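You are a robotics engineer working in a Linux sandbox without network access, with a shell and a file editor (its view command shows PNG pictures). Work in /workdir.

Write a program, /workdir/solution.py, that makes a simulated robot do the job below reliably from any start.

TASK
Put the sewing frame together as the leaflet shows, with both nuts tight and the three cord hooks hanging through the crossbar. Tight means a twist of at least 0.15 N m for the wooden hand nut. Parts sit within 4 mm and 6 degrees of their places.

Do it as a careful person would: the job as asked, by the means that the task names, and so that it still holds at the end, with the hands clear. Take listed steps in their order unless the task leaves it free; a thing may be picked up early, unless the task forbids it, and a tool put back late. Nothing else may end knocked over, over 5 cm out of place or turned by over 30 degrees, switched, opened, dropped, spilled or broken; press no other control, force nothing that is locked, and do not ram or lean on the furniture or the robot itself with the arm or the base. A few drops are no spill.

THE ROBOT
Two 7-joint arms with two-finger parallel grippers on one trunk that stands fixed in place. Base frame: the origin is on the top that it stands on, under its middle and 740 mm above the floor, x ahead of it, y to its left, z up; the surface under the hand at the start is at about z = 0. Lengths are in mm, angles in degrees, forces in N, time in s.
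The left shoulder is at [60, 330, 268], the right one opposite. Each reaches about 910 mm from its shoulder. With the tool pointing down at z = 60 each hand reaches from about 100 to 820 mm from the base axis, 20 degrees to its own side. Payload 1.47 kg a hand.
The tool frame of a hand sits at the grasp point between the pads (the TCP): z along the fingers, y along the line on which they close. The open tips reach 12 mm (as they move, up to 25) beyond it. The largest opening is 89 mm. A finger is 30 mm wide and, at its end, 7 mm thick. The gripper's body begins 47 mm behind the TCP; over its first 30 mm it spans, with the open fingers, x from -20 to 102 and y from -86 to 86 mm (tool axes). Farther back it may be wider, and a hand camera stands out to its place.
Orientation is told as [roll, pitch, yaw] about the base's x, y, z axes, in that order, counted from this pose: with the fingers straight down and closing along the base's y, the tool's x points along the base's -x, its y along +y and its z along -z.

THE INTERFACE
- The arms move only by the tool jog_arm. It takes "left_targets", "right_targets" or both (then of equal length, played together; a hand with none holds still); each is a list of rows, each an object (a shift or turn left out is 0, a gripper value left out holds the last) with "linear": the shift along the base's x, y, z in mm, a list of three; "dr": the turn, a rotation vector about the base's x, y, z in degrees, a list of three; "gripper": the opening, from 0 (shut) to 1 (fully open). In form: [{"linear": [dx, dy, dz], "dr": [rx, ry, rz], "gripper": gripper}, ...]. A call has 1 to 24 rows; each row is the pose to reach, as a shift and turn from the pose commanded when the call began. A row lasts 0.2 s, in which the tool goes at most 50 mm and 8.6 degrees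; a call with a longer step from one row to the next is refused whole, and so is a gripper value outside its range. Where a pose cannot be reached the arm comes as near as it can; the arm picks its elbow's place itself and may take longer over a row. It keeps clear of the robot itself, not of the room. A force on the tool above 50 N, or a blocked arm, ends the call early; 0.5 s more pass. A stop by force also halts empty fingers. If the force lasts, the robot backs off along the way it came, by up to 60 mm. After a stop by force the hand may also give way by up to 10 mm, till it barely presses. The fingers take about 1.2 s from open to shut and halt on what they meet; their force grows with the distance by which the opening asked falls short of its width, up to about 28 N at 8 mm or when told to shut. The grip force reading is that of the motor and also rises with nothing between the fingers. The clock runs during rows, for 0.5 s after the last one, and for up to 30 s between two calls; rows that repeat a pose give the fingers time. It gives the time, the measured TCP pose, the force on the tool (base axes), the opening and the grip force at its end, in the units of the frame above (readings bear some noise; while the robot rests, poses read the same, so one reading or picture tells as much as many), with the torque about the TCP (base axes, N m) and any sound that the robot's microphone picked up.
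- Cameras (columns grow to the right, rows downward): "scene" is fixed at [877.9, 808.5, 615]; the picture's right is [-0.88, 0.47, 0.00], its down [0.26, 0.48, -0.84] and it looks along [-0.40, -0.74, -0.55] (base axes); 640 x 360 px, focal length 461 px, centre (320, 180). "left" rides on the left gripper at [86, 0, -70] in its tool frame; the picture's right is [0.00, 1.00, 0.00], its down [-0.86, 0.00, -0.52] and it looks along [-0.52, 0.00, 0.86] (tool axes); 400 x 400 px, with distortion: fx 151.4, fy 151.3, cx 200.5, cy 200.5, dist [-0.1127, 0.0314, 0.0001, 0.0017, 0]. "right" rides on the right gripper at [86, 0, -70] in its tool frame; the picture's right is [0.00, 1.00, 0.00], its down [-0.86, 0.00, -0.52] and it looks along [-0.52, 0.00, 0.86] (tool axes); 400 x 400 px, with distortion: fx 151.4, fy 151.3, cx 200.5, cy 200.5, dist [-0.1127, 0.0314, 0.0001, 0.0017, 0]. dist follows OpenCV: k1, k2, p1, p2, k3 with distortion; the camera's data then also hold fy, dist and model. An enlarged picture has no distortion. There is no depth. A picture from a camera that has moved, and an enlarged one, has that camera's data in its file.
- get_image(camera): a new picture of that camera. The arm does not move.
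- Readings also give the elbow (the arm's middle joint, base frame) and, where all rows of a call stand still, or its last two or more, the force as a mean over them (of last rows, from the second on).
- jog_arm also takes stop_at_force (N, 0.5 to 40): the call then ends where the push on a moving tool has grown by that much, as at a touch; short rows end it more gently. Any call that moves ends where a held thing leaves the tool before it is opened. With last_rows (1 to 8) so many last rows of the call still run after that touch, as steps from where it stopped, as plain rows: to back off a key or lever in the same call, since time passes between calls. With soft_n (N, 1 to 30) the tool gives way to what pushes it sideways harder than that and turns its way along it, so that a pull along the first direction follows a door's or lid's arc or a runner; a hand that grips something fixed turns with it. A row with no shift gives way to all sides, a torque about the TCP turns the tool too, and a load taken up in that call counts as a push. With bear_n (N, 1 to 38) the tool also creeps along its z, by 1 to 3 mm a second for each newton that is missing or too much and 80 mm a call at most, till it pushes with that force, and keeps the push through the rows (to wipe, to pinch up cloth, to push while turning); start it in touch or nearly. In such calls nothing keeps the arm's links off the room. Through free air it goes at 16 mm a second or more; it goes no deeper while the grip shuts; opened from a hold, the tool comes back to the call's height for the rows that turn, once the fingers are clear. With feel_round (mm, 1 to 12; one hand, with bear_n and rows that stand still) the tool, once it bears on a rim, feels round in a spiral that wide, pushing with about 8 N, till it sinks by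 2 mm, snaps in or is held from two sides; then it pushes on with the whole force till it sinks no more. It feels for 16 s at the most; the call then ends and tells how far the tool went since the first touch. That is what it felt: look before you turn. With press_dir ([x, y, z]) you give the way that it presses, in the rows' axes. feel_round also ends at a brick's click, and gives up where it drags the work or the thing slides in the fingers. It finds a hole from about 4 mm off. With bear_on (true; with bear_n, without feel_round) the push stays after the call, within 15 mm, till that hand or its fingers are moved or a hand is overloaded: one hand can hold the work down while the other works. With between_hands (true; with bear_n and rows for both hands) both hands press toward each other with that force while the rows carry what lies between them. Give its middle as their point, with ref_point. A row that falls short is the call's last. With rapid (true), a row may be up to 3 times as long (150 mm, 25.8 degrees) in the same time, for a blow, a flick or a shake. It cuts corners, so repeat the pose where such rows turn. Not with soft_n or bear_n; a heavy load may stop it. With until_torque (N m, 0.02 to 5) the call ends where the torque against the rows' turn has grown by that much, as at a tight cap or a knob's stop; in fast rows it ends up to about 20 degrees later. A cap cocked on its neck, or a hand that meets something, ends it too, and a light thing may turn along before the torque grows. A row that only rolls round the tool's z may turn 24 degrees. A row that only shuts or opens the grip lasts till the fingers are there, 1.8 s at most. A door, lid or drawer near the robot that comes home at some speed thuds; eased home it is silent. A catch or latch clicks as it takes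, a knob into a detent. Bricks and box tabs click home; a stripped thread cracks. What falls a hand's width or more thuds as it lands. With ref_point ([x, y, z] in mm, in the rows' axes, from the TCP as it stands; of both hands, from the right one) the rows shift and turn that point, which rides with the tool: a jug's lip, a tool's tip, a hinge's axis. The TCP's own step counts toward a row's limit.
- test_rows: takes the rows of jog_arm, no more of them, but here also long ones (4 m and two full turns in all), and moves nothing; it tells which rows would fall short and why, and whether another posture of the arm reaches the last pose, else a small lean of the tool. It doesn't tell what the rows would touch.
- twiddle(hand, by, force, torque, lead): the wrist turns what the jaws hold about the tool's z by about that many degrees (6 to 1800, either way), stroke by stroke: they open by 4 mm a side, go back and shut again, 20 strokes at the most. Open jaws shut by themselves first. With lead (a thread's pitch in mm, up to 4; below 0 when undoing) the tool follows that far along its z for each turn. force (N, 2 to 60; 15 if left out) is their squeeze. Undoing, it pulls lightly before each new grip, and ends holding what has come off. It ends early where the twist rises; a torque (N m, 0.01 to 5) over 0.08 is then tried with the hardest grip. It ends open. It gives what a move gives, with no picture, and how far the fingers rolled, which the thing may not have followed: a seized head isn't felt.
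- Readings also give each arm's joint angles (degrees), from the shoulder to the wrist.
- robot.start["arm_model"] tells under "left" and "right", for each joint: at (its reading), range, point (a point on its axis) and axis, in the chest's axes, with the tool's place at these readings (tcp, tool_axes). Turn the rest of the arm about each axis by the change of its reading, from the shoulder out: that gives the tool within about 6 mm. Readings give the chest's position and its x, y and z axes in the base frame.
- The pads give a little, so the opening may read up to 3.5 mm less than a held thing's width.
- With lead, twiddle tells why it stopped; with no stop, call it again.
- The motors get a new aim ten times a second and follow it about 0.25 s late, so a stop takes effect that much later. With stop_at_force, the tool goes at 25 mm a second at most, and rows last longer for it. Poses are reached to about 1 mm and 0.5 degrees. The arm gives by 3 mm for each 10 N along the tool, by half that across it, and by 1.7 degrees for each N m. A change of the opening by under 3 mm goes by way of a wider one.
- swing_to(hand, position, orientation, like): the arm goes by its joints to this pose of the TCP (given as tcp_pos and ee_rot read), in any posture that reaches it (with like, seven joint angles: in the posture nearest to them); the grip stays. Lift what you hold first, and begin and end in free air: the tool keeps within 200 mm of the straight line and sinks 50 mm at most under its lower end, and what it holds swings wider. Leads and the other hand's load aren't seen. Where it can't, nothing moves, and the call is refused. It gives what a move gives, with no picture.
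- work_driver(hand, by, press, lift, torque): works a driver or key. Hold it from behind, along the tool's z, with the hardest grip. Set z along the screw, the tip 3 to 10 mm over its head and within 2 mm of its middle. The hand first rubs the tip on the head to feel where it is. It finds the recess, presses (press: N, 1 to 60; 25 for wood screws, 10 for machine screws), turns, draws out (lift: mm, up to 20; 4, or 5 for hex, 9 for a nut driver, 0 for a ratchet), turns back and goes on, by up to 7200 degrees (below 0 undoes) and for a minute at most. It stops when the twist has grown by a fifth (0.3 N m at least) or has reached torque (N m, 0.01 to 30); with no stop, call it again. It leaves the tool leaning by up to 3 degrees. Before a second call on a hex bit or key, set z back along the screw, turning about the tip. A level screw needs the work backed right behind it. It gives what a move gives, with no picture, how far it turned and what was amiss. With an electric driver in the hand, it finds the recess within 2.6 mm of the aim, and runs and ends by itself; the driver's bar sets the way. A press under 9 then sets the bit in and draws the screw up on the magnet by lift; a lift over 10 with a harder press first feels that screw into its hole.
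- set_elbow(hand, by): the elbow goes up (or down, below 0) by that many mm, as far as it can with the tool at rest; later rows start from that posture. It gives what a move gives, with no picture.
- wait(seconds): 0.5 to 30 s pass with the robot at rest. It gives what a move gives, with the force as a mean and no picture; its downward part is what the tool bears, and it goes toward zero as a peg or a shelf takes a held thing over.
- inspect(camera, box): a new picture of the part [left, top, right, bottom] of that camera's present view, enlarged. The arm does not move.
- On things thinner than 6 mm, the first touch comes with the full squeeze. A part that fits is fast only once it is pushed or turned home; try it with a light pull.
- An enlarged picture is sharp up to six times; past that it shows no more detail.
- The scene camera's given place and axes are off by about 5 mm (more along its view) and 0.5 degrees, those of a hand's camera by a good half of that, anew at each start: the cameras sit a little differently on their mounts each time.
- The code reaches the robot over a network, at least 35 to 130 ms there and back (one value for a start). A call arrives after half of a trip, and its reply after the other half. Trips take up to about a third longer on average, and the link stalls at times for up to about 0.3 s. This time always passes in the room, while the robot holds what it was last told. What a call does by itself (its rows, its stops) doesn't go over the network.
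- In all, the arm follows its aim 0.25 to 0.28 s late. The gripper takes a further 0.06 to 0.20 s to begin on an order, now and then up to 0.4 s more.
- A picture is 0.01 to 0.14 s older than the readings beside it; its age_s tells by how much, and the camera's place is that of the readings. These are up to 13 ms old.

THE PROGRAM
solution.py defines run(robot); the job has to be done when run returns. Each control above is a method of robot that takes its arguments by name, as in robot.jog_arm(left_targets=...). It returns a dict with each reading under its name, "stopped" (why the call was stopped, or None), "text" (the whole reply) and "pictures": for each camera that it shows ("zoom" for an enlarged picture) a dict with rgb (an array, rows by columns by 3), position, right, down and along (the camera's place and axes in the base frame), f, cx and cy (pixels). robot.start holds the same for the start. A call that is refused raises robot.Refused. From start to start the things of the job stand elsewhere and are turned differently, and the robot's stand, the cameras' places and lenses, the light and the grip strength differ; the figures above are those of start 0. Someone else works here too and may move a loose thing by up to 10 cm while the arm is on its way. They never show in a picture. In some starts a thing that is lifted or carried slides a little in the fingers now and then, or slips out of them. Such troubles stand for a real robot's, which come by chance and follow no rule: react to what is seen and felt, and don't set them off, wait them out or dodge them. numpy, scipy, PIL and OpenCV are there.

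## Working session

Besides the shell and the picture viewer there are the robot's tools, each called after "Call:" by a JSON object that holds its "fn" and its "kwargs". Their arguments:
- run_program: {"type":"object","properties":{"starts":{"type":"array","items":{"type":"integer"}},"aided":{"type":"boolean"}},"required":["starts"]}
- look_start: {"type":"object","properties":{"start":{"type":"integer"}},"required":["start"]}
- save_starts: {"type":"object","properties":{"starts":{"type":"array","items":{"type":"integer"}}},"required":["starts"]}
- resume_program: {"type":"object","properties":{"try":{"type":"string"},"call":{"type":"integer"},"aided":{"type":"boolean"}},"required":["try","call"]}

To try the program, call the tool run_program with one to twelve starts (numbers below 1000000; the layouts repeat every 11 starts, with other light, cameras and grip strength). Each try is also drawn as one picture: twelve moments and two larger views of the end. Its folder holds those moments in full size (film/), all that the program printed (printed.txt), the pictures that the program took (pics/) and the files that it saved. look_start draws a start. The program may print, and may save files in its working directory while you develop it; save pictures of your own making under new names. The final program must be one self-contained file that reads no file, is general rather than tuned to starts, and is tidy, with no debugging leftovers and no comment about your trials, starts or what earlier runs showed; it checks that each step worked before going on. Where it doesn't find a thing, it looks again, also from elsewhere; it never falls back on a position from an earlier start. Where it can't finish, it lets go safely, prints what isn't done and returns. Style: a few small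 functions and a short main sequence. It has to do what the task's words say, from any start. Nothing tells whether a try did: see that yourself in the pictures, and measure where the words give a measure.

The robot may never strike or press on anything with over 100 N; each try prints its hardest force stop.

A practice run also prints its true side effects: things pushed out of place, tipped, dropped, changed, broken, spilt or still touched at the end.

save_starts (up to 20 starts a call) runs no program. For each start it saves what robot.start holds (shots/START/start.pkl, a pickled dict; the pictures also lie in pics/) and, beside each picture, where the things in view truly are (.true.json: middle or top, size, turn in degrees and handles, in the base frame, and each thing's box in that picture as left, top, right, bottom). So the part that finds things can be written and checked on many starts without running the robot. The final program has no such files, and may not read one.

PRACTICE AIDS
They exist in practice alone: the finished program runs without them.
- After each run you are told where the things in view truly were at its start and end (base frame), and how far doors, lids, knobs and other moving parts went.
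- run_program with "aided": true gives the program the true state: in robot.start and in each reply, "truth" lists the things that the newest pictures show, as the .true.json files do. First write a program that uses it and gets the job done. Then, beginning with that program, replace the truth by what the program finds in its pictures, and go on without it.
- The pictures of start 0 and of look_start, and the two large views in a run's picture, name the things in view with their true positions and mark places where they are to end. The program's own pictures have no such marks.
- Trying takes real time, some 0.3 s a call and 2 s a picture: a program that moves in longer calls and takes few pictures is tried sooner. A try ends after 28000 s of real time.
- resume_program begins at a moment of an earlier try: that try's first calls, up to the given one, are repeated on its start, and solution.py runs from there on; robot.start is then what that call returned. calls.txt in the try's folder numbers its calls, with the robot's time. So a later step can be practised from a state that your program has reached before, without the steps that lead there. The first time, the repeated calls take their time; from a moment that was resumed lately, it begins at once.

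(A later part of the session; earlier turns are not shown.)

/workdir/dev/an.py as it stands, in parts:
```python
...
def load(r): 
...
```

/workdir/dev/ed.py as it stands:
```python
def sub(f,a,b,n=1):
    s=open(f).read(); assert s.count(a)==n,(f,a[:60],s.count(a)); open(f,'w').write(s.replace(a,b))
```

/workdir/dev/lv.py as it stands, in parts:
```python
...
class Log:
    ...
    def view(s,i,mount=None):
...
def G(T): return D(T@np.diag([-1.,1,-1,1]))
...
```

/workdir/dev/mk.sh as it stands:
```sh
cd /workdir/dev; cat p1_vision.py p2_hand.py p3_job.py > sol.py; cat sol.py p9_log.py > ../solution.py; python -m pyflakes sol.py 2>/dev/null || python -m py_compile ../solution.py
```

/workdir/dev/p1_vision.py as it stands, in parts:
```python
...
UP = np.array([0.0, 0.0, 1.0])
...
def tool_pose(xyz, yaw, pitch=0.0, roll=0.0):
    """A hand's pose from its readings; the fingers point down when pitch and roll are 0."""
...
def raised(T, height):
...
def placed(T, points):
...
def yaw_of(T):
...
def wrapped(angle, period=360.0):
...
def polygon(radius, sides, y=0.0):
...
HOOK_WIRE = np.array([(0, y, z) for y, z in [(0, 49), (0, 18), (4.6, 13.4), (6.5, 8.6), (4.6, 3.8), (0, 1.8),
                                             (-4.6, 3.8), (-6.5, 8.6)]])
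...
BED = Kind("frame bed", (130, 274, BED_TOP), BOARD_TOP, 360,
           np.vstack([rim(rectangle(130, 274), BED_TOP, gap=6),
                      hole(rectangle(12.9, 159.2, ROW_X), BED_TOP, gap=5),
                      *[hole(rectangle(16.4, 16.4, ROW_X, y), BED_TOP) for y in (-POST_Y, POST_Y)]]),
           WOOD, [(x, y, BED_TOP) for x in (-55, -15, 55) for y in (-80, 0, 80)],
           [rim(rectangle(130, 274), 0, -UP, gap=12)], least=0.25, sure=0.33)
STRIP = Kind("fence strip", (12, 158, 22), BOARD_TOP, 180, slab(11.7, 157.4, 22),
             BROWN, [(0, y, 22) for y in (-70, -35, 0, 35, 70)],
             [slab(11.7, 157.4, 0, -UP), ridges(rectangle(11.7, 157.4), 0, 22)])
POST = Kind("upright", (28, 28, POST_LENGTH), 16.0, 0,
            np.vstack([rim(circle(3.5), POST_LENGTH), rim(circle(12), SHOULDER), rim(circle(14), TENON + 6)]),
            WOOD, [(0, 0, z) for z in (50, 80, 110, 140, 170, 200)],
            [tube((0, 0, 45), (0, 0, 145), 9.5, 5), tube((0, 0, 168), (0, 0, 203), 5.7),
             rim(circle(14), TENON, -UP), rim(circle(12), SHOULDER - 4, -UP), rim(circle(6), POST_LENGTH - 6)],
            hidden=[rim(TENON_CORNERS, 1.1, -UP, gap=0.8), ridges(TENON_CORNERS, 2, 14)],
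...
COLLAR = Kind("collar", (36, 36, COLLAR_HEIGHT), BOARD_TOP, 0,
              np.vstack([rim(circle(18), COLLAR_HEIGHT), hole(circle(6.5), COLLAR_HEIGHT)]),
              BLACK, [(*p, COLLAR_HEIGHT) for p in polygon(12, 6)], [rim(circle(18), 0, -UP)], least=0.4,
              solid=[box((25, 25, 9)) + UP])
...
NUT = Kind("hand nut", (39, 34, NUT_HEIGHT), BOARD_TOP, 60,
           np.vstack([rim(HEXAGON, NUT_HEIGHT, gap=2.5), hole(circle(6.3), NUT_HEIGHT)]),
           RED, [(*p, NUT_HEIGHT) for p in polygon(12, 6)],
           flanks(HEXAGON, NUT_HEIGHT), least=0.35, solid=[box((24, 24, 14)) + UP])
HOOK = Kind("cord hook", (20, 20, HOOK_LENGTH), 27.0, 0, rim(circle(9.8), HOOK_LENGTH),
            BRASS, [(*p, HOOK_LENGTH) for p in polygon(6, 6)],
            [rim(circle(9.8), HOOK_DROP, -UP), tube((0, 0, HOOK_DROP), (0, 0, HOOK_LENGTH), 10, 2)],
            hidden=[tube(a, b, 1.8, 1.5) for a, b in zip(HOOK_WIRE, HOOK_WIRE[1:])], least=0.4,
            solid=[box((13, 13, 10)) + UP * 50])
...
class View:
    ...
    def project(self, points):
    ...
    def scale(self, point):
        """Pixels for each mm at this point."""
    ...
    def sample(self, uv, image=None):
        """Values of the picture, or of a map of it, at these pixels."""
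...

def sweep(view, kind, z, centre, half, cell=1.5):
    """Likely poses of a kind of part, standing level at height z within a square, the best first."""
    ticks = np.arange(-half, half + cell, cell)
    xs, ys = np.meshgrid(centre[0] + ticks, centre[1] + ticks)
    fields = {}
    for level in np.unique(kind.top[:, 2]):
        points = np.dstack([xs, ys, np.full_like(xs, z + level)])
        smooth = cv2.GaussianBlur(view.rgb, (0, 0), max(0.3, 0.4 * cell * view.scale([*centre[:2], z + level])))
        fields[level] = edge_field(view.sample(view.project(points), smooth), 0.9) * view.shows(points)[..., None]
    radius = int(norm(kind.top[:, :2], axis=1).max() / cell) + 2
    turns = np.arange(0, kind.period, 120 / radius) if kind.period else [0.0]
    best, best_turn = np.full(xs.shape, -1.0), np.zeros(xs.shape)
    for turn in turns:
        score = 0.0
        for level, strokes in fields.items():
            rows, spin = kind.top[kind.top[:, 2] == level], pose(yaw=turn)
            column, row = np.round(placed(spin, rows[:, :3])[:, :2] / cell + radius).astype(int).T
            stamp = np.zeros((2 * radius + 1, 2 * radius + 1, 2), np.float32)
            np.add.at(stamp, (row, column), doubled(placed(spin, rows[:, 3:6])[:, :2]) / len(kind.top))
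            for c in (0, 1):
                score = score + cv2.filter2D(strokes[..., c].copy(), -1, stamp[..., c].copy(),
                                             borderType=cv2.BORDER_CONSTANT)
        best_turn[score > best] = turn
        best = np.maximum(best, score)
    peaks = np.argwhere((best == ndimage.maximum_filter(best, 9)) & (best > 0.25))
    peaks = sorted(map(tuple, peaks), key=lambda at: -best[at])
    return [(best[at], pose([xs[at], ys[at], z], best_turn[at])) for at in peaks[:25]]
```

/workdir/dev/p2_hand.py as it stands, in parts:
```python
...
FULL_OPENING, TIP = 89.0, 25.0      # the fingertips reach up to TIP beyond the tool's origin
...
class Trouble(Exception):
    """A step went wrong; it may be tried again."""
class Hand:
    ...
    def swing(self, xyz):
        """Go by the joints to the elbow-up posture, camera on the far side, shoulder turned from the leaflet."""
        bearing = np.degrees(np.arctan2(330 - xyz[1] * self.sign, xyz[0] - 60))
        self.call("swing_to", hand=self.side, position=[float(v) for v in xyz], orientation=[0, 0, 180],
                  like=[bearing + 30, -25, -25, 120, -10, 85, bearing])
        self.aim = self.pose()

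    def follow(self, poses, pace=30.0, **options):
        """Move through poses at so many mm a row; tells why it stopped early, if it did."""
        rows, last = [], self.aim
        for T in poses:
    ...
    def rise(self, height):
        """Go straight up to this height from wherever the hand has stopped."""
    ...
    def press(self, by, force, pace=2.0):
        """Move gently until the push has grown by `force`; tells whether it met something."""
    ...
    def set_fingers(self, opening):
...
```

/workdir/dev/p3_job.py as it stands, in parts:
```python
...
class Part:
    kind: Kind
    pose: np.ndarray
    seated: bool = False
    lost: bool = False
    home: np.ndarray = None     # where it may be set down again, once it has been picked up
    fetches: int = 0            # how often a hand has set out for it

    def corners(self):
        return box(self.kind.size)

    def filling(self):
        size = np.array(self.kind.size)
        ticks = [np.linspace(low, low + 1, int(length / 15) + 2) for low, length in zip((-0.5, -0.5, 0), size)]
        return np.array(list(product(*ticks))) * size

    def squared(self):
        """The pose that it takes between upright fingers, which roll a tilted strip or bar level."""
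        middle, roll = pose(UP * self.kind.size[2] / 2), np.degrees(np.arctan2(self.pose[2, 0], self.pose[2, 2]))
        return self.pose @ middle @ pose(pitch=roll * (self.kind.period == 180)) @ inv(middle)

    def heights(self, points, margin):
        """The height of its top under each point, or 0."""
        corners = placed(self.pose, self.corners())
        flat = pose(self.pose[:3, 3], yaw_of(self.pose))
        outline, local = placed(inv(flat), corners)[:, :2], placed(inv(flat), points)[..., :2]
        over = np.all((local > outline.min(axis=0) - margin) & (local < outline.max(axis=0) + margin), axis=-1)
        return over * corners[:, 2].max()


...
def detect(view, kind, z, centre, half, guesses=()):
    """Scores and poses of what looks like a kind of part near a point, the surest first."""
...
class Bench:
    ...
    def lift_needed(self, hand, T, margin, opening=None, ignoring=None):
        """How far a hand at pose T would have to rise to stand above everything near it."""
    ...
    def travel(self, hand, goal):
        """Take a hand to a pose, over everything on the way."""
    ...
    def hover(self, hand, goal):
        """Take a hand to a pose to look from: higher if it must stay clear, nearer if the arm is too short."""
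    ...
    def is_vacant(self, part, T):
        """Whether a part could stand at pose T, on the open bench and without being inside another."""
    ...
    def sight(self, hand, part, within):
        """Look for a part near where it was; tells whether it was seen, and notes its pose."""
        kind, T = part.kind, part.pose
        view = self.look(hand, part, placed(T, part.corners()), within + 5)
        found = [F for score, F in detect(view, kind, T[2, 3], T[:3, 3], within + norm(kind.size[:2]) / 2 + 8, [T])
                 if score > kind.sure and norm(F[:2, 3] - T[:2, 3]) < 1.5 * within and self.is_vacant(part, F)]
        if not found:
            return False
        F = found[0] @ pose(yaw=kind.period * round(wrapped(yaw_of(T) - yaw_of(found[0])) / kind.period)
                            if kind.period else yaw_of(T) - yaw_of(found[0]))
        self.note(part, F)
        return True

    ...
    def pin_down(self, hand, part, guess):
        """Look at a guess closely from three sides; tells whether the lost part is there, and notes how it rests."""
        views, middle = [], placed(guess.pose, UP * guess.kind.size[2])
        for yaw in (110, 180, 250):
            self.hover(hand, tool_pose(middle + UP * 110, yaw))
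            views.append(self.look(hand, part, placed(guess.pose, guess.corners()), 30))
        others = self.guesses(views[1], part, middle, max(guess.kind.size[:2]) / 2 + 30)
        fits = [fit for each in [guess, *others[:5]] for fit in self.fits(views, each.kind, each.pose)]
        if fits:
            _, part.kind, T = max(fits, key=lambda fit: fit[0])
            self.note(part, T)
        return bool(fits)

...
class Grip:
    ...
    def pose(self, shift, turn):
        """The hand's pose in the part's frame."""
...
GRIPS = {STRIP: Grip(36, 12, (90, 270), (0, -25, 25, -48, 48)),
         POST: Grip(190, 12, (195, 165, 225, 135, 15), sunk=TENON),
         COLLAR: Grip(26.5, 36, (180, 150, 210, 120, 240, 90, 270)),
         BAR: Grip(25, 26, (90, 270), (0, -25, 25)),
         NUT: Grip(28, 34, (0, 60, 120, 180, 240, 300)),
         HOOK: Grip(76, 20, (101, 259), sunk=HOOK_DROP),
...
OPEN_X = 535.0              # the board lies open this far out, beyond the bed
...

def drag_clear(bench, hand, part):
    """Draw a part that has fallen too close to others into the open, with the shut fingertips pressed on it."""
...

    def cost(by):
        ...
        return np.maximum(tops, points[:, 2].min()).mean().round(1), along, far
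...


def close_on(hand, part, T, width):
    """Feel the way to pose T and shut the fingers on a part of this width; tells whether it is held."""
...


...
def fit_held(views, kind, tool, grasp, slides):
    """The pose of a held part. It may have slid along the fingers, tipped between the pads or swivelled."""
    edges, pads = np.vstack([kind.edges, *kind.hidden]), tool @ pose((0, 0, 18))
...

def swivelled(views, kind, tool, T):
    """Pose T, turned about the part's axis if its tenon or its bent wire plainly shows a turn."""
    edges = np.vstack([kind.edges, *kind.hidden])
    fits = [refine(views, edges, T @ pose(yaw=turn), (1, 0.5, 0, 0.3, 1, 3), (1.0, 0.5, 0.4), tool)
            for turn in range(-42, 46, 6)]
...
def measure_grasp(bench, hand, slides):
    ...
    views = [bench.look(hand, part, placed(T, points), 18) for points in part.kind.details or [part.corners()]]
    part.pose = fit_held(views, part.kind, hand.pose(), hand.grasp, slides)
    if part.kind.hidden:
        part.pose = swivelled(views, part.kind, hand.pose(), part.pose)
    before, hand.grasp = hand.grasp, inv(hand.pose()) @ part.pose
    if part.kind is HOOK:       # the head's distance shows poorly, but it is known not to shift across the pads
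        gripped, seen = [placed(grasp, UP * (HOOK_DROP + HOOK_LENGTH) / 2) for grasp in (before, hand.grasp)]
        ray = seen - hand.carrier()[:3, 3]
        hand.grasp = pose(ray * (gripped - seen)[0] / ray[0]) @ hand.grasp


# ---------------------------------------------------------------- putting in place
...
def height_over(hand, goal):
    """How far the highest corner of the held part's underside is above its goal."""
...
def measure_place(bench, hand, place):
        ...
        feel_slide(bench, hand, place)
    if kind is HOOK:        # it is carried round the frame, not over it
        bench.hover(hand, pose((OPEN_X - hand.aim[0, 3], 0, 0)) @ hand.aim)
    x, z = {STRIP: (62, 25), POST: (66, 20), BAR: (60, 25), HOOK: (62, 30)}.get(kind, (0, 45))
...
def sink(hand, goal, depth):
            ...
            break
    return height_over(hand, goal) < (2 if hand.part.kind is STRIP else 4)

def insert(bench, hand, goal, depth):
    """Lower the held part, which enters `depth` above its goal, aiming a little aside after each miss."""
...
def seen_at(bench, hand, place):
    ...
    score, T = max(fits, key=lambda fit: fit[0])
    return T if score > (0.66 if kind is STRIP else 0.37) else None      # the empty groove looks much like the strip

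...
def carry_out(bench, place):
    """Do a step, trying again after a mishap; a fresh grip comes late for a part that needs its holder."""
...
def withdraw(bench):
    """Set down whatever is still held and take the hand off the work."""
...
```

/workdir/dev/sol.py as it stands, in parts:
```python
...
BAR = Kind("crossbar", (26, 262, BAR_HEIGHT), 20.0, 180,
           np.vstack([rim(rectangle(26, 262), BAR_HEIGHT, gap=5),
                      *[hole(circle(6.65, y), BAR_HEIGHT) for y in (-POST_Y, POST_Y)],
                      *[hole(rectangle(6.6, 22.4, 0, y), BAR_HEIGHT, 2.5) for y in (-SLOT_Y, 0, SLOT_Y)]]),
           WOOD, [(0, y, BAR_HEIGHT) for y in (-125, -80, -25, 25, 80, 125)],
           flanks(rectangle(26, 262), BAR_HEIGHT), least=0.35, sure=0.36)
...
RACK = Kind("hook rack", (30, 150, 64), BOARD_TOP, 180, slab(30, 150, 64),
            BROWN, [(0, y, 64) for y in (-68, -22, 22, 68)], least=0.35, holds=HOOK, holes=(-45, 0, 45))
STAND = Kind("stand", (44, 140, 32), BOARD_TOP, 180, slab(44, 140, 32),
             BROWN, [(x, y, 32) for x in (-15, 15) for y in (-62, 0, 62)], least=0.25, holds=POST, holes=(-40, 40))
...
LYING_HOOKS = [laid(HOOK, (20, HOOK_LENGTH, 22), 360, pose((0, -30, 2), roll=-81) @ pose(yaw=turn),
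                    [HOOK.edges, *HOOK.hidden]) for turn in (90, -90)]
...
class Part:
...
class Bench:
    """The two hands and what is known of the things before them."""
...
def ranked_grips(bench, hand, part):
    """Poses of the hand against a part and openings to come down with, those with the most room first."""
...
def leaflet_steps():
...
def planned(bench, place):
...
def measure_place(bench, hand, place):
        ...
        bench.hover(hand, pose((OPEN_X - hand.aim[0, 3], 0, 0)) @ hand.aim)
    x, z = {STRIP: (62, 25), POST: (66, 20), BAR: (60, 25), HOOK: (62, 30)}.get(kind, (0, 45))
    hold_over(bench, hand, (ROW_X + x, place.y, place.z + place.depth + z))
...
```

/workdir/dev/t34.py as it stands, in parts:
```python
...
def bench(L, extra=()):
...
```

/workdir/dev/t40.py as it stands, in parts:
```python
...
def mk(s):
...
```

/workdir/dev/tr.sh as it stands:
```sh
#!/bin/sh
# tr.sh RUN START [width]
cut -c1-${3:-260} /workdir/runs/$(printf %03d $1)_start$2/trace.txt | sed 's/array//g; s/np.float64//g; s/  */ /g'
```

```bash
cd /workdir/dev; cat > e37.py <<'E'
from ed import sub
sub('p1_vision.py','''def sweep(view, kind''','''def wire_turn(view, T):
    """How far a hook is turned against pose T: the turn at which its bent wire best covers what looks like brass."""
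    middle, cell = view.project(placed(T, UP * 15)), view.scale(T[:3, 3]) / 8
    ticks = np.arange(-208, 208) * cell
    red, green, blue = np.moveaxis(view.sample(middle + np.dstack(np.meshgrid(ticks, ticks))), -1, 0)
    yellow = (np.minimum(red, green) - blue) / (red + 10)
    brass = np.clip(5 * (yellow - 0.76 * np.percentile(yellow, 96)), -1, 1)
    brass[ndimage.grey_opening(brass, (20, 72)) > 0] = 0        # the head tells nothing

    def cover(turn):
        wire = (view.project(placed(T @ pose(yaw=turn), HOOK_WIRE)) - middle) / cell + 136
        stamp = cv2.polylines(np.zeros((272, 272), np.float32), [(16 * wire).astype(np.int32)], False, 1, 30, shift=4)
        return cv2.matchTemplate(brass, stamp, cv2.TM_CCORR).max()
    return max(range(-120, 121, 2), key=cover)


def sweep(view, kind''')
sub('p3_job.py','''def swivelled(views, kind, tool, T):
    """Pose T, turned about the part's axis if its tenon or its bent wire plainly shows a turn."""
    edges = np.vstack([kind.edges, *kind.hidden])
''','''def swivelled(views, tool, T):
    """An upright's pose T, turned about its axis if its tenon plainly shows a turn."""
    edges = np.vstack([POST.edges, *POST.hidden])
''')
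sub('p3_job.py','''    part.pose = fit_held(views, part.kind, hand.pose(), hand.grasp, slides)
    if part.kind.hidden:
        part.pose = swivelled(views, part.kind, hand.pose(), part.pose)
''','''    if part.kind is HOOK:
        hand.grasp = hand.grasp @ pose(yaw=wire_turn(views[0], T))
    part.pose = fit_held(views, part.kind, hand.pose(), hand.grasp, slides)
    if part.kind is POST:
        part.pose = swivelled(views, hand.pose(), part.pose)
''')
sub('p3_job.py','''It may have slid along the fingers, tipped between the pads or swivelled."""''','''It may have slid along the fingers or tipped between the pads."""''')
sub('p3_job.py','''        found = [F for score, F in detect(view, kind, T[2, 3], T[:3, 3], within + norm(kind.size[:2]) / 2 + 8, [T])
                 if score > kind.sure and norm(F[:2, 3] - T[:2, 3]) < 1.5 * within and self.is_vacant(part, F)]
''','''        found = detect(view, kind, T[2, 3], T[:3, 3], within + norm(kind.size[:2]) / 2 + 8, [T])
        best = found[0][0] if found and kind is BED else 0      # a shifted bed still half fits its old place
        found = [F for score, F in found if score > max(kind.sure, best - 0.1)
                 and norm(F[:2, 3] - T[:2, 3]) < 1.5 * within and self.is_vacant(part, F)]
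''')
sub('p3_job.py','''    return height_over(hand, goal) < (2 if hand.part.kind is STRIP else 4)''',
'''    return height_over(hand, goal) < {STRIP: 2, NUT: 4}.get(hand.part.kind, 9)      # it may slide in the fingers''')
sub('p3_job.py','''    return T if score > (0.66 if kind is STRIP else 0.37) else None      # the empty groove looks much like the strip''',
'''    return T if score > {STRIP: 0.66, HOOK: 0.6}.get(kind, 0.37) else None      # the empty groove looks like the strip''')
old=open('p3_job.py').read(); a=old.index('def drag_clear'); b=old.index('def close_on')
new='''def ways_out(bench, hand, part):
    """Shifts for a crowded part: first those that push nothing, and then those that leave the most room to grip."""
    points, grip = placed(part.pose, part.filling()), GRIPS[part.kind]
    grips = [part.squared() @ grip.pose(shift, turn) for shift, turn in product(grip.shifts, grip.turns)]
    others = [p for p in bench.parts if p is not part and not p.lost]

    def cost(by):
        inside = [sum((p.heights(points + by * share, -2) > points[:, 2] + 2).mean() for p in others)
                  for share in (0, 0.5, 1)]
        crowding = min(sum(bench.lift_needed(hand, pose(by) @ T, margin, grip.width + 18, part) > 0
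                           for margin in (2, 10, 25)) for T in grips)
        along, far = abs(by @ part.pose[:3, 1]) > 20, abs(points[:, 0].mean() + by[0] - OPEN_X)
        return max(inside) > inside[0] + 0.05, crowding, along and part.kind is not COLLAR, far
    return sorted(placed(pose(yaw=yaw_of(part.pose)), np.c_[polygon(45, 8), np.zeros(8)]), key=cost)


def drag_clear(bench, hand, part):
    """Draw a part that has fallen too close to others into the open, with the shut fingertips pressed on it."""
    top = placed(part.pose, part.corners())[:, 2].max()
    spot = pose((*placed(part.pose, part.kind.probes).mean(axis=0)[:2], top))
    poses = [spot @ pose(yaw=side) @ pose(pitch=lean) @ tool_pose(UP * TIP, yaw - side)
             for lean in (0, 20, 35) for side in (0, 45, -45, 90, -90, 180) for yaw in (180, 90, 270)]
    free = [T for T in poses if bench.lift_needed(hand, T, 2, 0, part) < 0]
    plans = ((way, T) for way in ways_out(bench, hand, part)[:3] for T in free
             if bench.lift_needed(hand, pose(way) @ T, 2, 0, part) < 0)
    way, T = next(plans, (None, None))
    if T is None:
        raise Trouble(f"there is no room to grip the {part.kind.name}")
    hand.set_fingers(0)
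    bench.travel(hand, raised(T, 40))
    if hand.press(-UP * 65, 3, 3):
        hand.follow([pose(way) @ hand.aim], 4, bear_n=5, press_dir=[0, 0, -1], stop_at_force=9)
    hand.rise(280)
    hand.set_fingers(50)
    part.pose, part.lost = pose(way) @ part.pose, True


'''
open('p3_job.py','w').write(old[:a]+new+old[b:])
sub('p2_hand.py','''            self.aim = self.pose()
            if not self.follow([raised(self.aim, max(height - self.aim[2, 3], 0))]):
                return
''','''            self.aim = self.pose()
            if not self.follow([raised(self.aim, max(height - self.aim[2, 3], 0))]):
                break
        self.aim = self.pose()
''')
E
python e37.py; sh mk.sh; cat p8_h.py p8_c.py
cat > t45.py <<'E'
from t40 import *
E=[];t0=time.time()
for s in S:
    v=mk(s); T=s['tool']@s['grasp']; y=wrapped(yaw_of(T)+wire_turn(v,T))
    if s['ty'] is not None: E.append((wrapped(y-s['ty']),s['met']))
    else: print(s['tag'],y)
E=np.array(E); m=E[:,1]>0; print(E[m,0].round(),E[~m,0].round(),(time.time()-t0)/len(S))
E
OMP_NUM_THREADS=1 python t45.py
python - <<'E'
import sys; sys.path.insert(0,'/workdir/dev')
from lv import *
L=Log(37,87)
for i,(n,k,r) in enumerate(L.calls):
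    if 484<r['time']<497: print(r['time'],n,{a:(b if 'targets' not in a else b[-1]) for a,b in k.items()},r['left_tcp_pos'],r['left_ee_rot'],r['stopped'], r['text'][:150] if 'short' in r['text'] else '')
E
```

```text
_steps = leaflet_steps
def leaflet_steps(): return [p for p in _steps() if p.kind is not NUT]
_co_ = carry_out
def carry_out(bench, place):
    if place.kind is not HOOK: return _co_(bench, place)
    _DROPS[:] = [['cord hook', int(_S['rng'].integers(0, 2)), 'carry']]
    for attempt in range(3):
        hand = bench.active
        try:
            if attempt: hand.rise(min(hand.aim[2, 3] + 30, 300))
            return assemble(bench, place)
        except Trouble as trouble:
            if 'nowhere' in str(trouble) or 'no room' in str(trouble): break
    _p('LABFAIL'); print('LABFAIL', place.y)
    withdraw(bench); bench.use(bench.hands[0])
    for p in list(bench.parts):
        if p.home is not None and not p.seated and HOOK in (p.kind, p.kind.stands): bench.parts.remove(p)
def _count(b, h, p, g):
    _S['pins'] = _S.get('pins', 0) + 1
    if _S['pins'] > 8: raise Trouble('nowhere (lab cap)')
_wrap(Bench, 'pin_down', None, _count)
_wrap(Bench, 'search', None, lambda *a: _S.update(pins=0))

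def _run(robot):
    bench, places = Bench(robot), leaflet_steps()
    bench.get_ready(); bench.survey()
    for hand in bench.hands[::-1]: bench.calibrate(hand)
    place = places[5]
    for k in range(2):
        _DROPS[:] = [['crossbar', int(_S['rng'].integers(8, 12)), 'rows']]
        _p('==== round', k, _DROPS)
        for attempt in range(4):
            try:
                if attempt: bench.active.rise(min(bench.active.aim[2, 3] + 30, 300))
                if not bench.active.part: fetch(bench, place)
                if bench.active.part.kind.stands: hand_over(bench, bench.active)
                measure_place(bench, bench.active, place)
                break
            except Trouble as t: pass
        else:
            print('LABFAIL', k); break
        bench.active.part.home = bench.bed.pose @ pose((140, 0, 8))
        put_back(bench, bench.active)
    withdraw(bench)
37/81 v88 -28.117792832839314
37/88 v94 -10.105167243583537
37/90 v99 -12.07653393305739
[ 0. -2.  2. -2. -1.  3. -2. -2. -1.  0.  1. -1. -4.  0. -2.  0. -1.  1. -1. -0.  0.  4. -1. -1. -2.  0.  0. -5. -0.  1.] [-2. -2. -2. -3. -0. -0. -0. -2. -2.  0. -0. -0. -2. -2. -0. -2.  0.  0.  0.  0.  0.  0. -2. -2.  0. -0.  0. -2. -2. -1. -1.  0.  0.  0.  0. -2. -2. -2. -2. -2. -0. -0. -0.  0.  0.  0.  0.  0.  2.
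 -0. -0. -0. -0. -0. -0. -0. -0. -3. -0. -0. -0.] 0.5510491158099885
485.5 jog_arm {'left_targets': {'linear': [0.0, 0.0, -65.0], 'dr': [0.0, 0.0, 0.0]}, 'stop_at_force': 3} [489.7, 48.7, 50.9] [0.0, -20.1, 179.9] stopped in row 14 (left hand): the force on the tool changed by as much as was asked; the commanded pose now lies on the row's line, as far along as the tool got 
488.7 jog_arm {'left_targets': {'linear': [45.0, 0.0, 0.0], 'dr': [0.0, 0.0, 0.0]}, 'bear_n': 5, 'press_dir': [0, 0, -1]} [527.2, 47.1, 47.2] [-0.2, -21.3, 179.8] None 
491.1 jog_arm {'left_targets': {'linear': [0.0, 0.0, 232.775], 'dr': [0.0, 0.0, 0.0]}} [535.7, 48.4, 279.6] [0.1, -20.0, 179.9] None 
492.7 jog_arm {'left_targets': {'gripper': 0.5617977528089888}} [535.6, 48.4, 279.2] [0.0, -20.1, 179.9] None 
494.6 jog_arm {'left_targets': {'linear': [-0.508, 0.814, 2.0], 'dr': [-0.25, -21.27, 0.236]}} [534.8, 49.0, 281.6] [0.4, 0.9, -180.0] None 
495.6 jog_arm {'left_targets': {'linear': [0.0, 0.0, 18.375], 'dr': [0.0, 0.0, 0.0]}} [535.1, 48.6, 298.4] [0.4, 0.9, -180.0] None 
```

```bash
cd /workdir/dev; cat > e38.py <<'E'
from ed import sub
sub('p3_job.py','''    lost: bool = False
''','''    lost: bool = False
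    strayed: bool = False       # it has been dropped or moved, and may be turned any way
''')
sub('p3_job.py','''            _, part.kind, T = max(fits, key=lambda fit: fit[0])
''','''            (_, part.kind, T), part.strayed = max(fits, key=lambda fit: fit[0]), True
''')
sub('p3_job.py','''    if part.kind is HOOK:
        hand.grasp = hand.grasp @ pose(yaw=wire''','''    if part.kind is HOOK and part.strayed:
        hand.grasp = hand.grasp @ pose(yaw=wire''')
sub('p3_job.py','''    if kind is HOOK:        # it is carried round the frame, not over it
        bench.hover(hand, pose((OPEN_X - hand.aim[0, 3], 0, 0)) @ hand.aim)''','''    if kind is HOOK:        # it is carried low and round the frame, not over it
        bench.hover(hand, tool_pose((OPEN_X, hand.aim[1, 3], 160), yaw_of(hand.aim)))''')
E
python e38.py; sh mk.sh; cat p8_b.py; sed -n '262,268p' ../runs/037_start87/calls.txt | cut -c1-200
```

```text
def _run(robot):
    pics = {}
    for s in ('left', 'right'): pics.update(robot.get_image(camera=s)['pictures'])
    r = robot.wait(seconds=0.5); robot.start = dict(r, pictures=pics)
    bench, places = Bench(robot), leaflet_steps()
    l, rr = bench.hands
    l.mount[:] = [-0.42, 0.34, -8.51, 0.13, 0.19, 0.12]; rr.mount[:] = [1.49, 0.56, 3.06, 0.11, 0.14, 0.08]
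    bench.parts = [Part(BED, pose((397.8, 25.9, 12), 0.1)), Part(RACK, pose((351.1, 273.2, 12), .2)), Part(STAND, pose((388.6, -216, 12))),
        *[Part(HOOK, pose((350.8, y, 27), .2)) for y in (229, 272.9, 317.1)], Part(NUT, pose((448.7, 234.2, 12), 1.6)), Part(NUT, pose((448.7, 312, 12)))]
    for p in places[:5]: bench.parts.append(Part(p.kind, planned(bench, p), True))
    bench.parts.append(Part(BAR, pose((533.8, 26.8, 243.3)), lost=True, home=pose((538, 26.5, 20))))
    bench.active = l
    try:
        for place in places[5:7]: carry_out(bench, place)
    except Trouble as t: print('giving up', t)
    withdraw(bench)
262 452.0 s jog_arm
263 455.8 s jog_arm
264 457.4 s jog_arm
265 458.6 s jog_arm
266 460.0 s jog_arm
267 460.1 s inspect
268 464.2 s jog_arm
```

```bash
cd /workdir/dev; grep -h "DRAG" ../runs/03[5-7]_start*/trace.txt | sed 's/  */ /g' | cut -d' ' -f5- | cut -c1-90 | head -30; cat > t46.py <<'E'
from lv import *
import time,glob
class R:
    start=pickle.load(open(sorted(glob.glob('/workdir/shots/*/start.pkl'))[0],'rb'))
def scene(y0,n):
    b=Bench(R); places=leaflet_steps()
    b.parts=[Part(BED,pose((398,y0,12))),Part(RACK,pose((353,y0+245,12))),Part(STAND,pose((388,y0-245,12)))]
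    for p in places[:n]: b.parts.append(Part(p.kind,planned(b,p),True))
    if n<6: b.parts.append(Part(BAR,pose((538,y0,20))))
    if n<7: b.parts+=[Part(NUT,pose((453,y0+y,12))) for y in (205,285)]
    b.parts+=[Part(HOOK,pose((353,y0+y,27))) for y in (245,290)]
    return b
def plan(b,part):
    hand=b.hands[0]; b.parts.append(part); t=time.time(); out=[]
    if ranked_grips(b,hand,part): b.parts.pop(); return 'grip'
    hand.set_fingers=lambda o:None; hand.rise=lambda h:None; hand.press=lambda *a:True
    hand.follow=lambda P,*a,**k:None
    b.travel=lambda h,T: out.append(G(T))
    p0=part.pose
    try:
        for k in range(3):
            drag_clear(b,hand,part); part.lost=False; out.append(str(part.pose[:2,3].round()))
            if ranked_grips(b,hand,part): out.append('OK'); break
    except Trouble as e: out.append('NOROOM')
    b.parts.pop(); return ' '.join(out)+f' {time.time()-t:.1f}s'
if __name__=='__main__':
    b=scene(127,3)
    for xy in [(482,47),(482,15),(482,127),(505,15),(433,-30),(400,15),(482,239)]: print('collar',xy,plan(b,Part(COLLAR,pose((*xy,12 if xy[0]>464 or xy[1]<-10 else 48)))))
    b=scene(27,8)
    for x,y,z,yaw in [(474,27,12,0),(474,-85,12,0),(474,139,12,180),(495,139,12,90),(495,139,12,-90),(433,170,12,90),(400,27,48,0),(415,27,48,0),(452,27,48,0),(400,139,48,0),(380,230,12,0),(353,180,12,90),(433,-116,12,90)]:
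        print('hook',(x,y,z,yaw),plan(b,Part(LYING_HOOKS[0],pose((x,y,z),yaw))))
E
OMP_NUM_THREADS=1 python t46.py | sed 's/  */ /g'
```

```text
cord hook [488.4 -24.3 12.3] rpy[ 8.6 -31.5 -17.1]
DRAG cord hook L [529.6 -18.8 12. ] rpy[ 0. 0. -99.3]
cord hook L [477.1 190.5 12. ] rpy[ 0. 0. -92.7]
cord hook L [472.8 203.6 14.1] rpy[ -8.1 -0.1 -93. ]
DRAG crossbar [493.6 28.7 12. ] rpy[ 0. 0. -0.1]
DRAG cord hook L [404.2 102.3 12. ] rpy[ 0. 0. 13.2]
cord hook L [413.7 93.4 12. ] rpy[0. 0. 4.1]
cord hook L [414.4 97.9 12. ] rpy[ 0. 0. -4.8]
cord hook L [471. -94.1 13.7] rpy[ -5.7 -0.2 -174.8]
cord hook L [477.1 -93.4 12. ] rpy[ 0. 0. -177.8]
cord hook L [486. -91.8 14.5] rpy[ -7.6 -0.4 178.2]
cord hook L [503.8 -91.9 12. ] rpy[ 0. 0. 176.5]
DRAG cord hook L [497.9 176.1 12. ] rpy[ 0. 0. 155.6]
DRAG cord hook L [439.1 260.2 14. ] rpy[ -6.8 -0.2 -99.5]
DRAG cord hook L [480.5 253.4 14.7] rpy[ -7.9 -0. -98.9]
cord hook L [523.8 245.7 14.6] rpy[ -7.9 0.1 -99.1]
cord hook L [559.5 267.1 14.3] rpy[ -7.3 -0.1 -99.3]
cord hook L [483.7 167.1 13.4] rpy[-5.7 0.1 73.8]
cord hook L [483.2 166.9 13.4] rpy[-5.5 0.2 73.1]
DRAG cord hook L [477.7 184.7 12. ] rpy[ 0. 0. 113.1]
DRAG cord hook [488.7 -67.4 11.6] rpy[ 12.4 -28.9 -19.1]
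DRAG collar [489. -93.7 12. ] rpy[0. 0. 0.]
DRAG collar [492.7 -93.7 12. ] rpy[0. 0. 0.]
DRAG collar [497.8 -93.9 12. ] rpy[0. 0. 0.]
DRAG cord hook L [374.4 231.5 12. ] rpy[ 0. 0. -86.6]
cord hook L [487.4 16.1 12. ] rpy[ 0. 0. -46.6]
cord hook L [492.3 0.7 12. ] rpy[ 0. 0. -36.3]
cord hook L [498.9 3.7 14.4] rpy[-7.4 0.1 -9.6]
cord hook L [510.4 -0.3 12. ] rpy[ 0. 0. -9.8]
cord hook L [530.9 -6.9 13.7] rpy[-5.9 0.1 -3.2]
collar (482, 47) [490.6 47. 86.5] rpy[ 0. -20. 180.] [482. 92.] OK 0.2s
collar (482, 15) [490.6 15. 86.5] rpy[ 0. -20. 180.] [482. 60.] [490.6 60. 86.5] rpy[ 0. -20. 180.] [482. 105.] OK 0.5s
collar (482, 127) grip
collar (505, 15) grip
collar (433, -30) [433. -38.6 86.5] rpy[-20. 0. 180.] [465. -62.] OK 0.3s
collar (400, 15) grip
collar (482, 239) [490.6 239. 86.5] rpy[ 0. -20. 180.] [482. 284.] [490.6 284. 86.5] rpy[ 0. -20. 180.] [527. 284.] OK 0.5s
hook (474, 27, 12, 0) [482.6 54.2 97.5] rpy[20. 0. 90.] [519. 27.] OK 0.2s
hook (474, -85, 12, 0) [488.3 -57.8 94.5] rpy[35. 0. 90.] [519. -85.] OK 0.2s
hook (474, 139, 12, 180) [488.3 111.8 94.5] rpy[35. 0. 90.] [519. 139.] OK 0.2s
hook (495, 139, 12, 90) NOROOM 0.1s
hook (495, 139, 12, -90) [522.2 139. 99. ] rpy[ 0. 0. 180.] [540. 139.] OK 0.1s
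hook (433, 170, 12, 90) NOROOM 0.1s
hook (400, 27, 48, 0) [385.7 54.2 130.5] rpy[-35. 0. 90.] [355. 27.] OK 0.2s
hook (415, 27, 48, 0) NOROOM 0.1s
hook (452, 27, 48, 0) NOROOM 0.1s
hook (400, 139, 48, 0) [400. 180.6 130.5] rpy[ 0. -35. -90.] [355. 139.] OK 0.2s
hook (380, 230, 12, 0) [394.3 257.2 94.5] rpy[-35. 0. -90.] [425. 230.] [425. 257.2 99. ] rpy[ 0. 0. 180.] [457. 262.] OK 0.3s
hook (353, 180, 12, 90) [317.2 180. 97.5] rpy[ 0. 20. 180.] [308. 180.] OK 0.1s
hook (433, -116, 12, 90) NOROOM 0.1s
```

```bash
cd /workdir/dev; cat > e39.py <<'E'
from ed import sub
sub('p3_job.py','''    spot = pose((*placed(part.pose, part.kind.probes).mean(axis=0)[:2], top))
    poses = [spot @ pose(yaw=side) @ pose(pitch=lean) @ tool_pose(UP * TIP, yaw - side)
             for lean in (0, 20, 35) for side in (0, 45, -45, 90, -90, 180) for yaw in (180, 90, 270)]
''','''    spots = placed(part.pose, np.outer((1, 0, -0.7), part.kind.probes.mean(axis=0)))     # a hook's head comes first
    poses = [pose((x, y, top), side, lean) @ tool_pose(UP * TIP, yaw - side) for x, y, _ in spots
             for lean in (0, 20, 35) for side in (0, 45, -45, 90, -90, 180) for yaw in (180, 90, 270)]
''')
sub('p3_job.py','part.kind.probes.mean(axis=0)','np.mean(part.kind.probes, axis=0)')
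E
python e39.py; sh mk.sh; OMP_NUM_THREADS=1 python t46.py | sed 's/  */ /g' | grep hook; cat > p8_d.py <<'E'

def _run(robot):
    pics = {}
    for s in ('left', 'right'): pics.update(robot.get_image(camera=s)['pictures'])
    r = robot.wait(seconds=0.5); robot.start = dict(r, pictures=pics)
    bench, places = Bench(robot), leaflet_steps()
    l, rr = bench.hands
    l.mount[:] = [1.07, -0.0, 2.1, 0.29, -0.14, -0.08]; rr.mount[:] = [-2.52, 0.54, 0.63, -0.06, 0.32, 0.19]
    bench.parts = [Part(BED, pose((399, 128, 12), 0.1)), Part(RACK, pose((352, 372, 12), .2)), Part(STAND, pose((388.6, -118, 12))),
        *[Part(HOOK, pose((352, y, 27), .2)) for y in (327, 372, 417)], Part(NUT, pose((452, 332, 12))), Part(NUT, pose((452, 412, 12))),
        Part(BAR, pose((539, 126, 20))), Part(COLLAR, pose((514, -158, 12)))]
    for p in places[:3]: bench.parts.append(Part(p.kind, planned(bench, p), True))
    bench.parts.append(Part(COLLAR, pose((462.3, 133.3, 232.6)), lost=True, home=pose((513, -78, 12))))
    bench.active = l
    try:
        for place in places[3:4]: carry_out(bench, place)
    except Trouble as t: print('giving up', t)
    withdraw(bench)
E
cat p8_d.py >> ../solution.py
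```

```text
hook (474, 27, 12, 0) [482.6 54.2 97.5] rpy[20. 0. 90.] [519. 27.] OK 0.2s
hook (474, -85, 12, 0) [488.3 -57.8 94.5] rpy[35. 0. 90.] [519. -85.] OK 0.2s
hook (474, 139, 12, 180) [488.3 111.8 94.5] rpy[35. 0. 90.] [519. 139.] OK 0.2s
hook (495, 139, 12, 90) [503.6 139. 97.5] rpy[ 0. -20. 180.] [540. 139.] OK 0.2s
hook (495, 139, 12, -90) [522.2 139. 99. ] rpy[ 0. 0. 180.] [540. 139.] OK 0.2s
hook (433, 170, 12, 90) NOROOM 0.2s
hook (400, 27, 48, 0) [385.7 54.2 130.5] rpy[-35. 0. 90.] [355. 27.] OK 0.3s
hook (415, 27, 48, 0) NOROOM 0.2s
hook (452, 27, 48, 0) NOROOM 0.2s
hook (400, 139, 48, 0) [400. 180.6 130.5] rpy[ 0. -35. -90.] [355. 139.] OK 0.3s
hook (380, 230, 12, 0) [394.3 257.2 94.5] rpy[-35. 0. -90.] [425. 230.] [425. 257.2 99. ] rpy[ 0. 0. 180.] [457. 262.] OK 0.5s
hook (353, 180, 12, 90) [317.2 180. 97.5] rpy[ 0. 20. 180.] [308. 180.] OK 0.2s
hook (433, -116, 12, 90) NOROOM 0.2s
```

Call:
{"fn": "resume_program", "kwargs": {"try": "037_start87", "call": 264, "aided": false}}

```text
start 87: the program ran to its end; ended at 584 s after 65 calls; force stops 0; side effects: none; picture: runs/038_start87/film.png
truly, at the start (base frame, mm): upright middle [388.0, -158.0, 121.0], turned 90.0 degrees; upright middle [388.0, -78.0, 121.0], turned 90.0 degrees; collar middle [513.0, -158.0, 18.0], turned 90.0 degrees; collar middle [513.0, -78.0, 18.0], turned 90.0 degrees; crossbar middle [538.0, 127.0, 27.0], turned 90.0 degrees; cord hook middle [353.0, 327.0, 57.0], turned 90.0 degrees; cord hook middle [353.0, 372.0, 57.0], turned 90.0 degrees; cord hook middle [353.0, 417.0, 57.0], turned 90.0 degrees; fence strip middle [538.0, 372.0, 23.0], turned 90.0 degrees; wooden hand nut middle [453.0, 332.0, 20.0], turned 90.0 degrees; wooden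 hand nut middle [453.0, 412.0, 20.0], turned 90.0 degrees; leaflet middle [174.0, 23.0, 133.0], turned 91.0 degrees; frame bed middle [398.0, 127.0, 30.0], turned 90.0 degrees; green work board middle [448.0, 127.0, 38.0], turned 90.0 degrees
truly, at the end (base frame, mm): upright middle [433.0, 16.0, 125.0], turned 90.0 degrees; upright middle [433.0, 240.0, 125.0], turned 90.0 degrees; collar middle [513.0, -158.0, 18.0], turned 90.0 degrees; collar middle [433.0, 240.0, 189.0], turned 136.0 degrees; crossbar middle [538.0, 127.0, 27.0], turned 90.0 degrees; cord hook middle [353.0, 327.0, 57.0], turned 90.0 degrees; cord hook middle [353.0, 372.0, 57.0], turned 90.0 degrees; cord hook middle [353.0, 417.0, 57.0], turned 90.0 degrees; fence strip middle [433.0, 128.0, 50.0], turned 90.0 degrees; wooden hand nut middle [453.0, 332.0, 20.0], turned 90.0 degrees; wooden hand nut middle [453.0, 412.0, 20.0], turned 90.0 degrees; frame bed middle [398.0, 128.0, 30.0], turned 90.0 degrees; green work board middle [448.0, 127.0, 38.0], turned 90.0 degrees
end 584.2
```

```bash
cd /workdir/dev; sh tr.sh 38 87 200 | head -30
```

```text
 458.7 c3 v0 . wai r [0.5] [389.9, -399.2, 340.4] F [-0.6, 0.9, 0.7] T [0.02, 0.03, -0.02] w 27.6 None 
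 458.7 c3 v0 ==== collar 112.0
 458.7 c3 v0 SEARCH collar [462.3 133.3 232.6] rpy[0. 0. 0.]
 472.2 c11 v4 PIN True collar [482.5 47.5 12. ] rpy[0. 0. 0.] -> [482.1 47.5 12. ] rpy[0. 0. 0.] 
 479.6 c13 v5 sight l collar 15 [482.4 47.4 12. ] -0.0
 479.6 c13 v5 DRAG collar [482.4 47.4 12. ] rpy[0. 0. 0.]
 487.2 c16 v5 . jog l [3] [491.0, 47.6, 51.1] F [-0.3, 0.2, 0.0] 
 490.4 c17 v5 . jog l [5, [0, 0, -1], 9] [491.7, 92.3, 50.8] F [1.5, -1.8, 4.5] None 
 494.5 c19 v5 SEARCH collar [482.4 92.4 12. ] rpy[0. 0. 0.]
 508.4 c27 v9 PIN True collar [481.3 81.2 12. ] rpy[0. 0. 0.] -> [481.2 81.1 12. ] rpy[0. 0. 0.] 
 516.4 c29 v10 sight l collar 15 [481.2 81.1 12. ] -0.0
 516.4 c29 v10 DRAG collar [481.2 81.1 12. ] rpy[0. 0. 0.]
 524.0 c32 v10 . jog l [3] [490.0, 81.0, 51.1] F [-0.4, -0.3, 1.0] 
 527.2 c33 v10 . jog l [5, [0, 0, -1], 9] [491.5, 127.5, 49.6] F [2.5, -1.0, 4.0] None 
 531.2 c35 v10 SEARCH collar [481.2 126.1 12. ] rpy[0. 0. 0.]
 545.2 c43 v14 PIN True collar [482.2 109.6 12. ] rpy[0. 0. 0.] -> [481.8 109.2 12. ] rpy[0. 0. 0.] 
 552.1 c45 v15 sight l collar 15 [481.8 109.1 12. ] -0.0
 555.2 c48 v16 sight l collar 10 [481.5 109. 12. ] -0.0
 564.7 c53 v17 sight l frame bed 8 [398.8 127.8 12. ] 0.2
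 564.7 c54 v18 grasp collar 0.74 moved [-1.7 0.6 -1. 0. -0.8 0. ] w 34.9 yaw -0.0 
 564.7 c55 v19 tip 112.0 lean [-0.4 0.1 -0. ]
 577.7 c60 v19 . jog l [5] [434.9, 240.2, 206.5] F [-0.8, -0.4, 0.5] 
 577.7 c60 v19 lowered True -1.3 [ 0.3 -0.4] from [ 0.3 -0.3]
 580.4 c63 v20 seat collar -0.4 [ 0.8 -0.1 -0.4 0.1 -0.3 0. ] 
 584.2 c65 v20 end cpu 15.529908604
```

```bash
cd /workdir/dev; python - <<'E'
from ed import sub
sub('p3_job.py','HOOK: (62, 30)}','HOOK: (78, 30)}')
E
sh mk.sh; awk 'length>120' sol.py; cat p8_h.py >> ../solution.py
```

```text
(no output)
```

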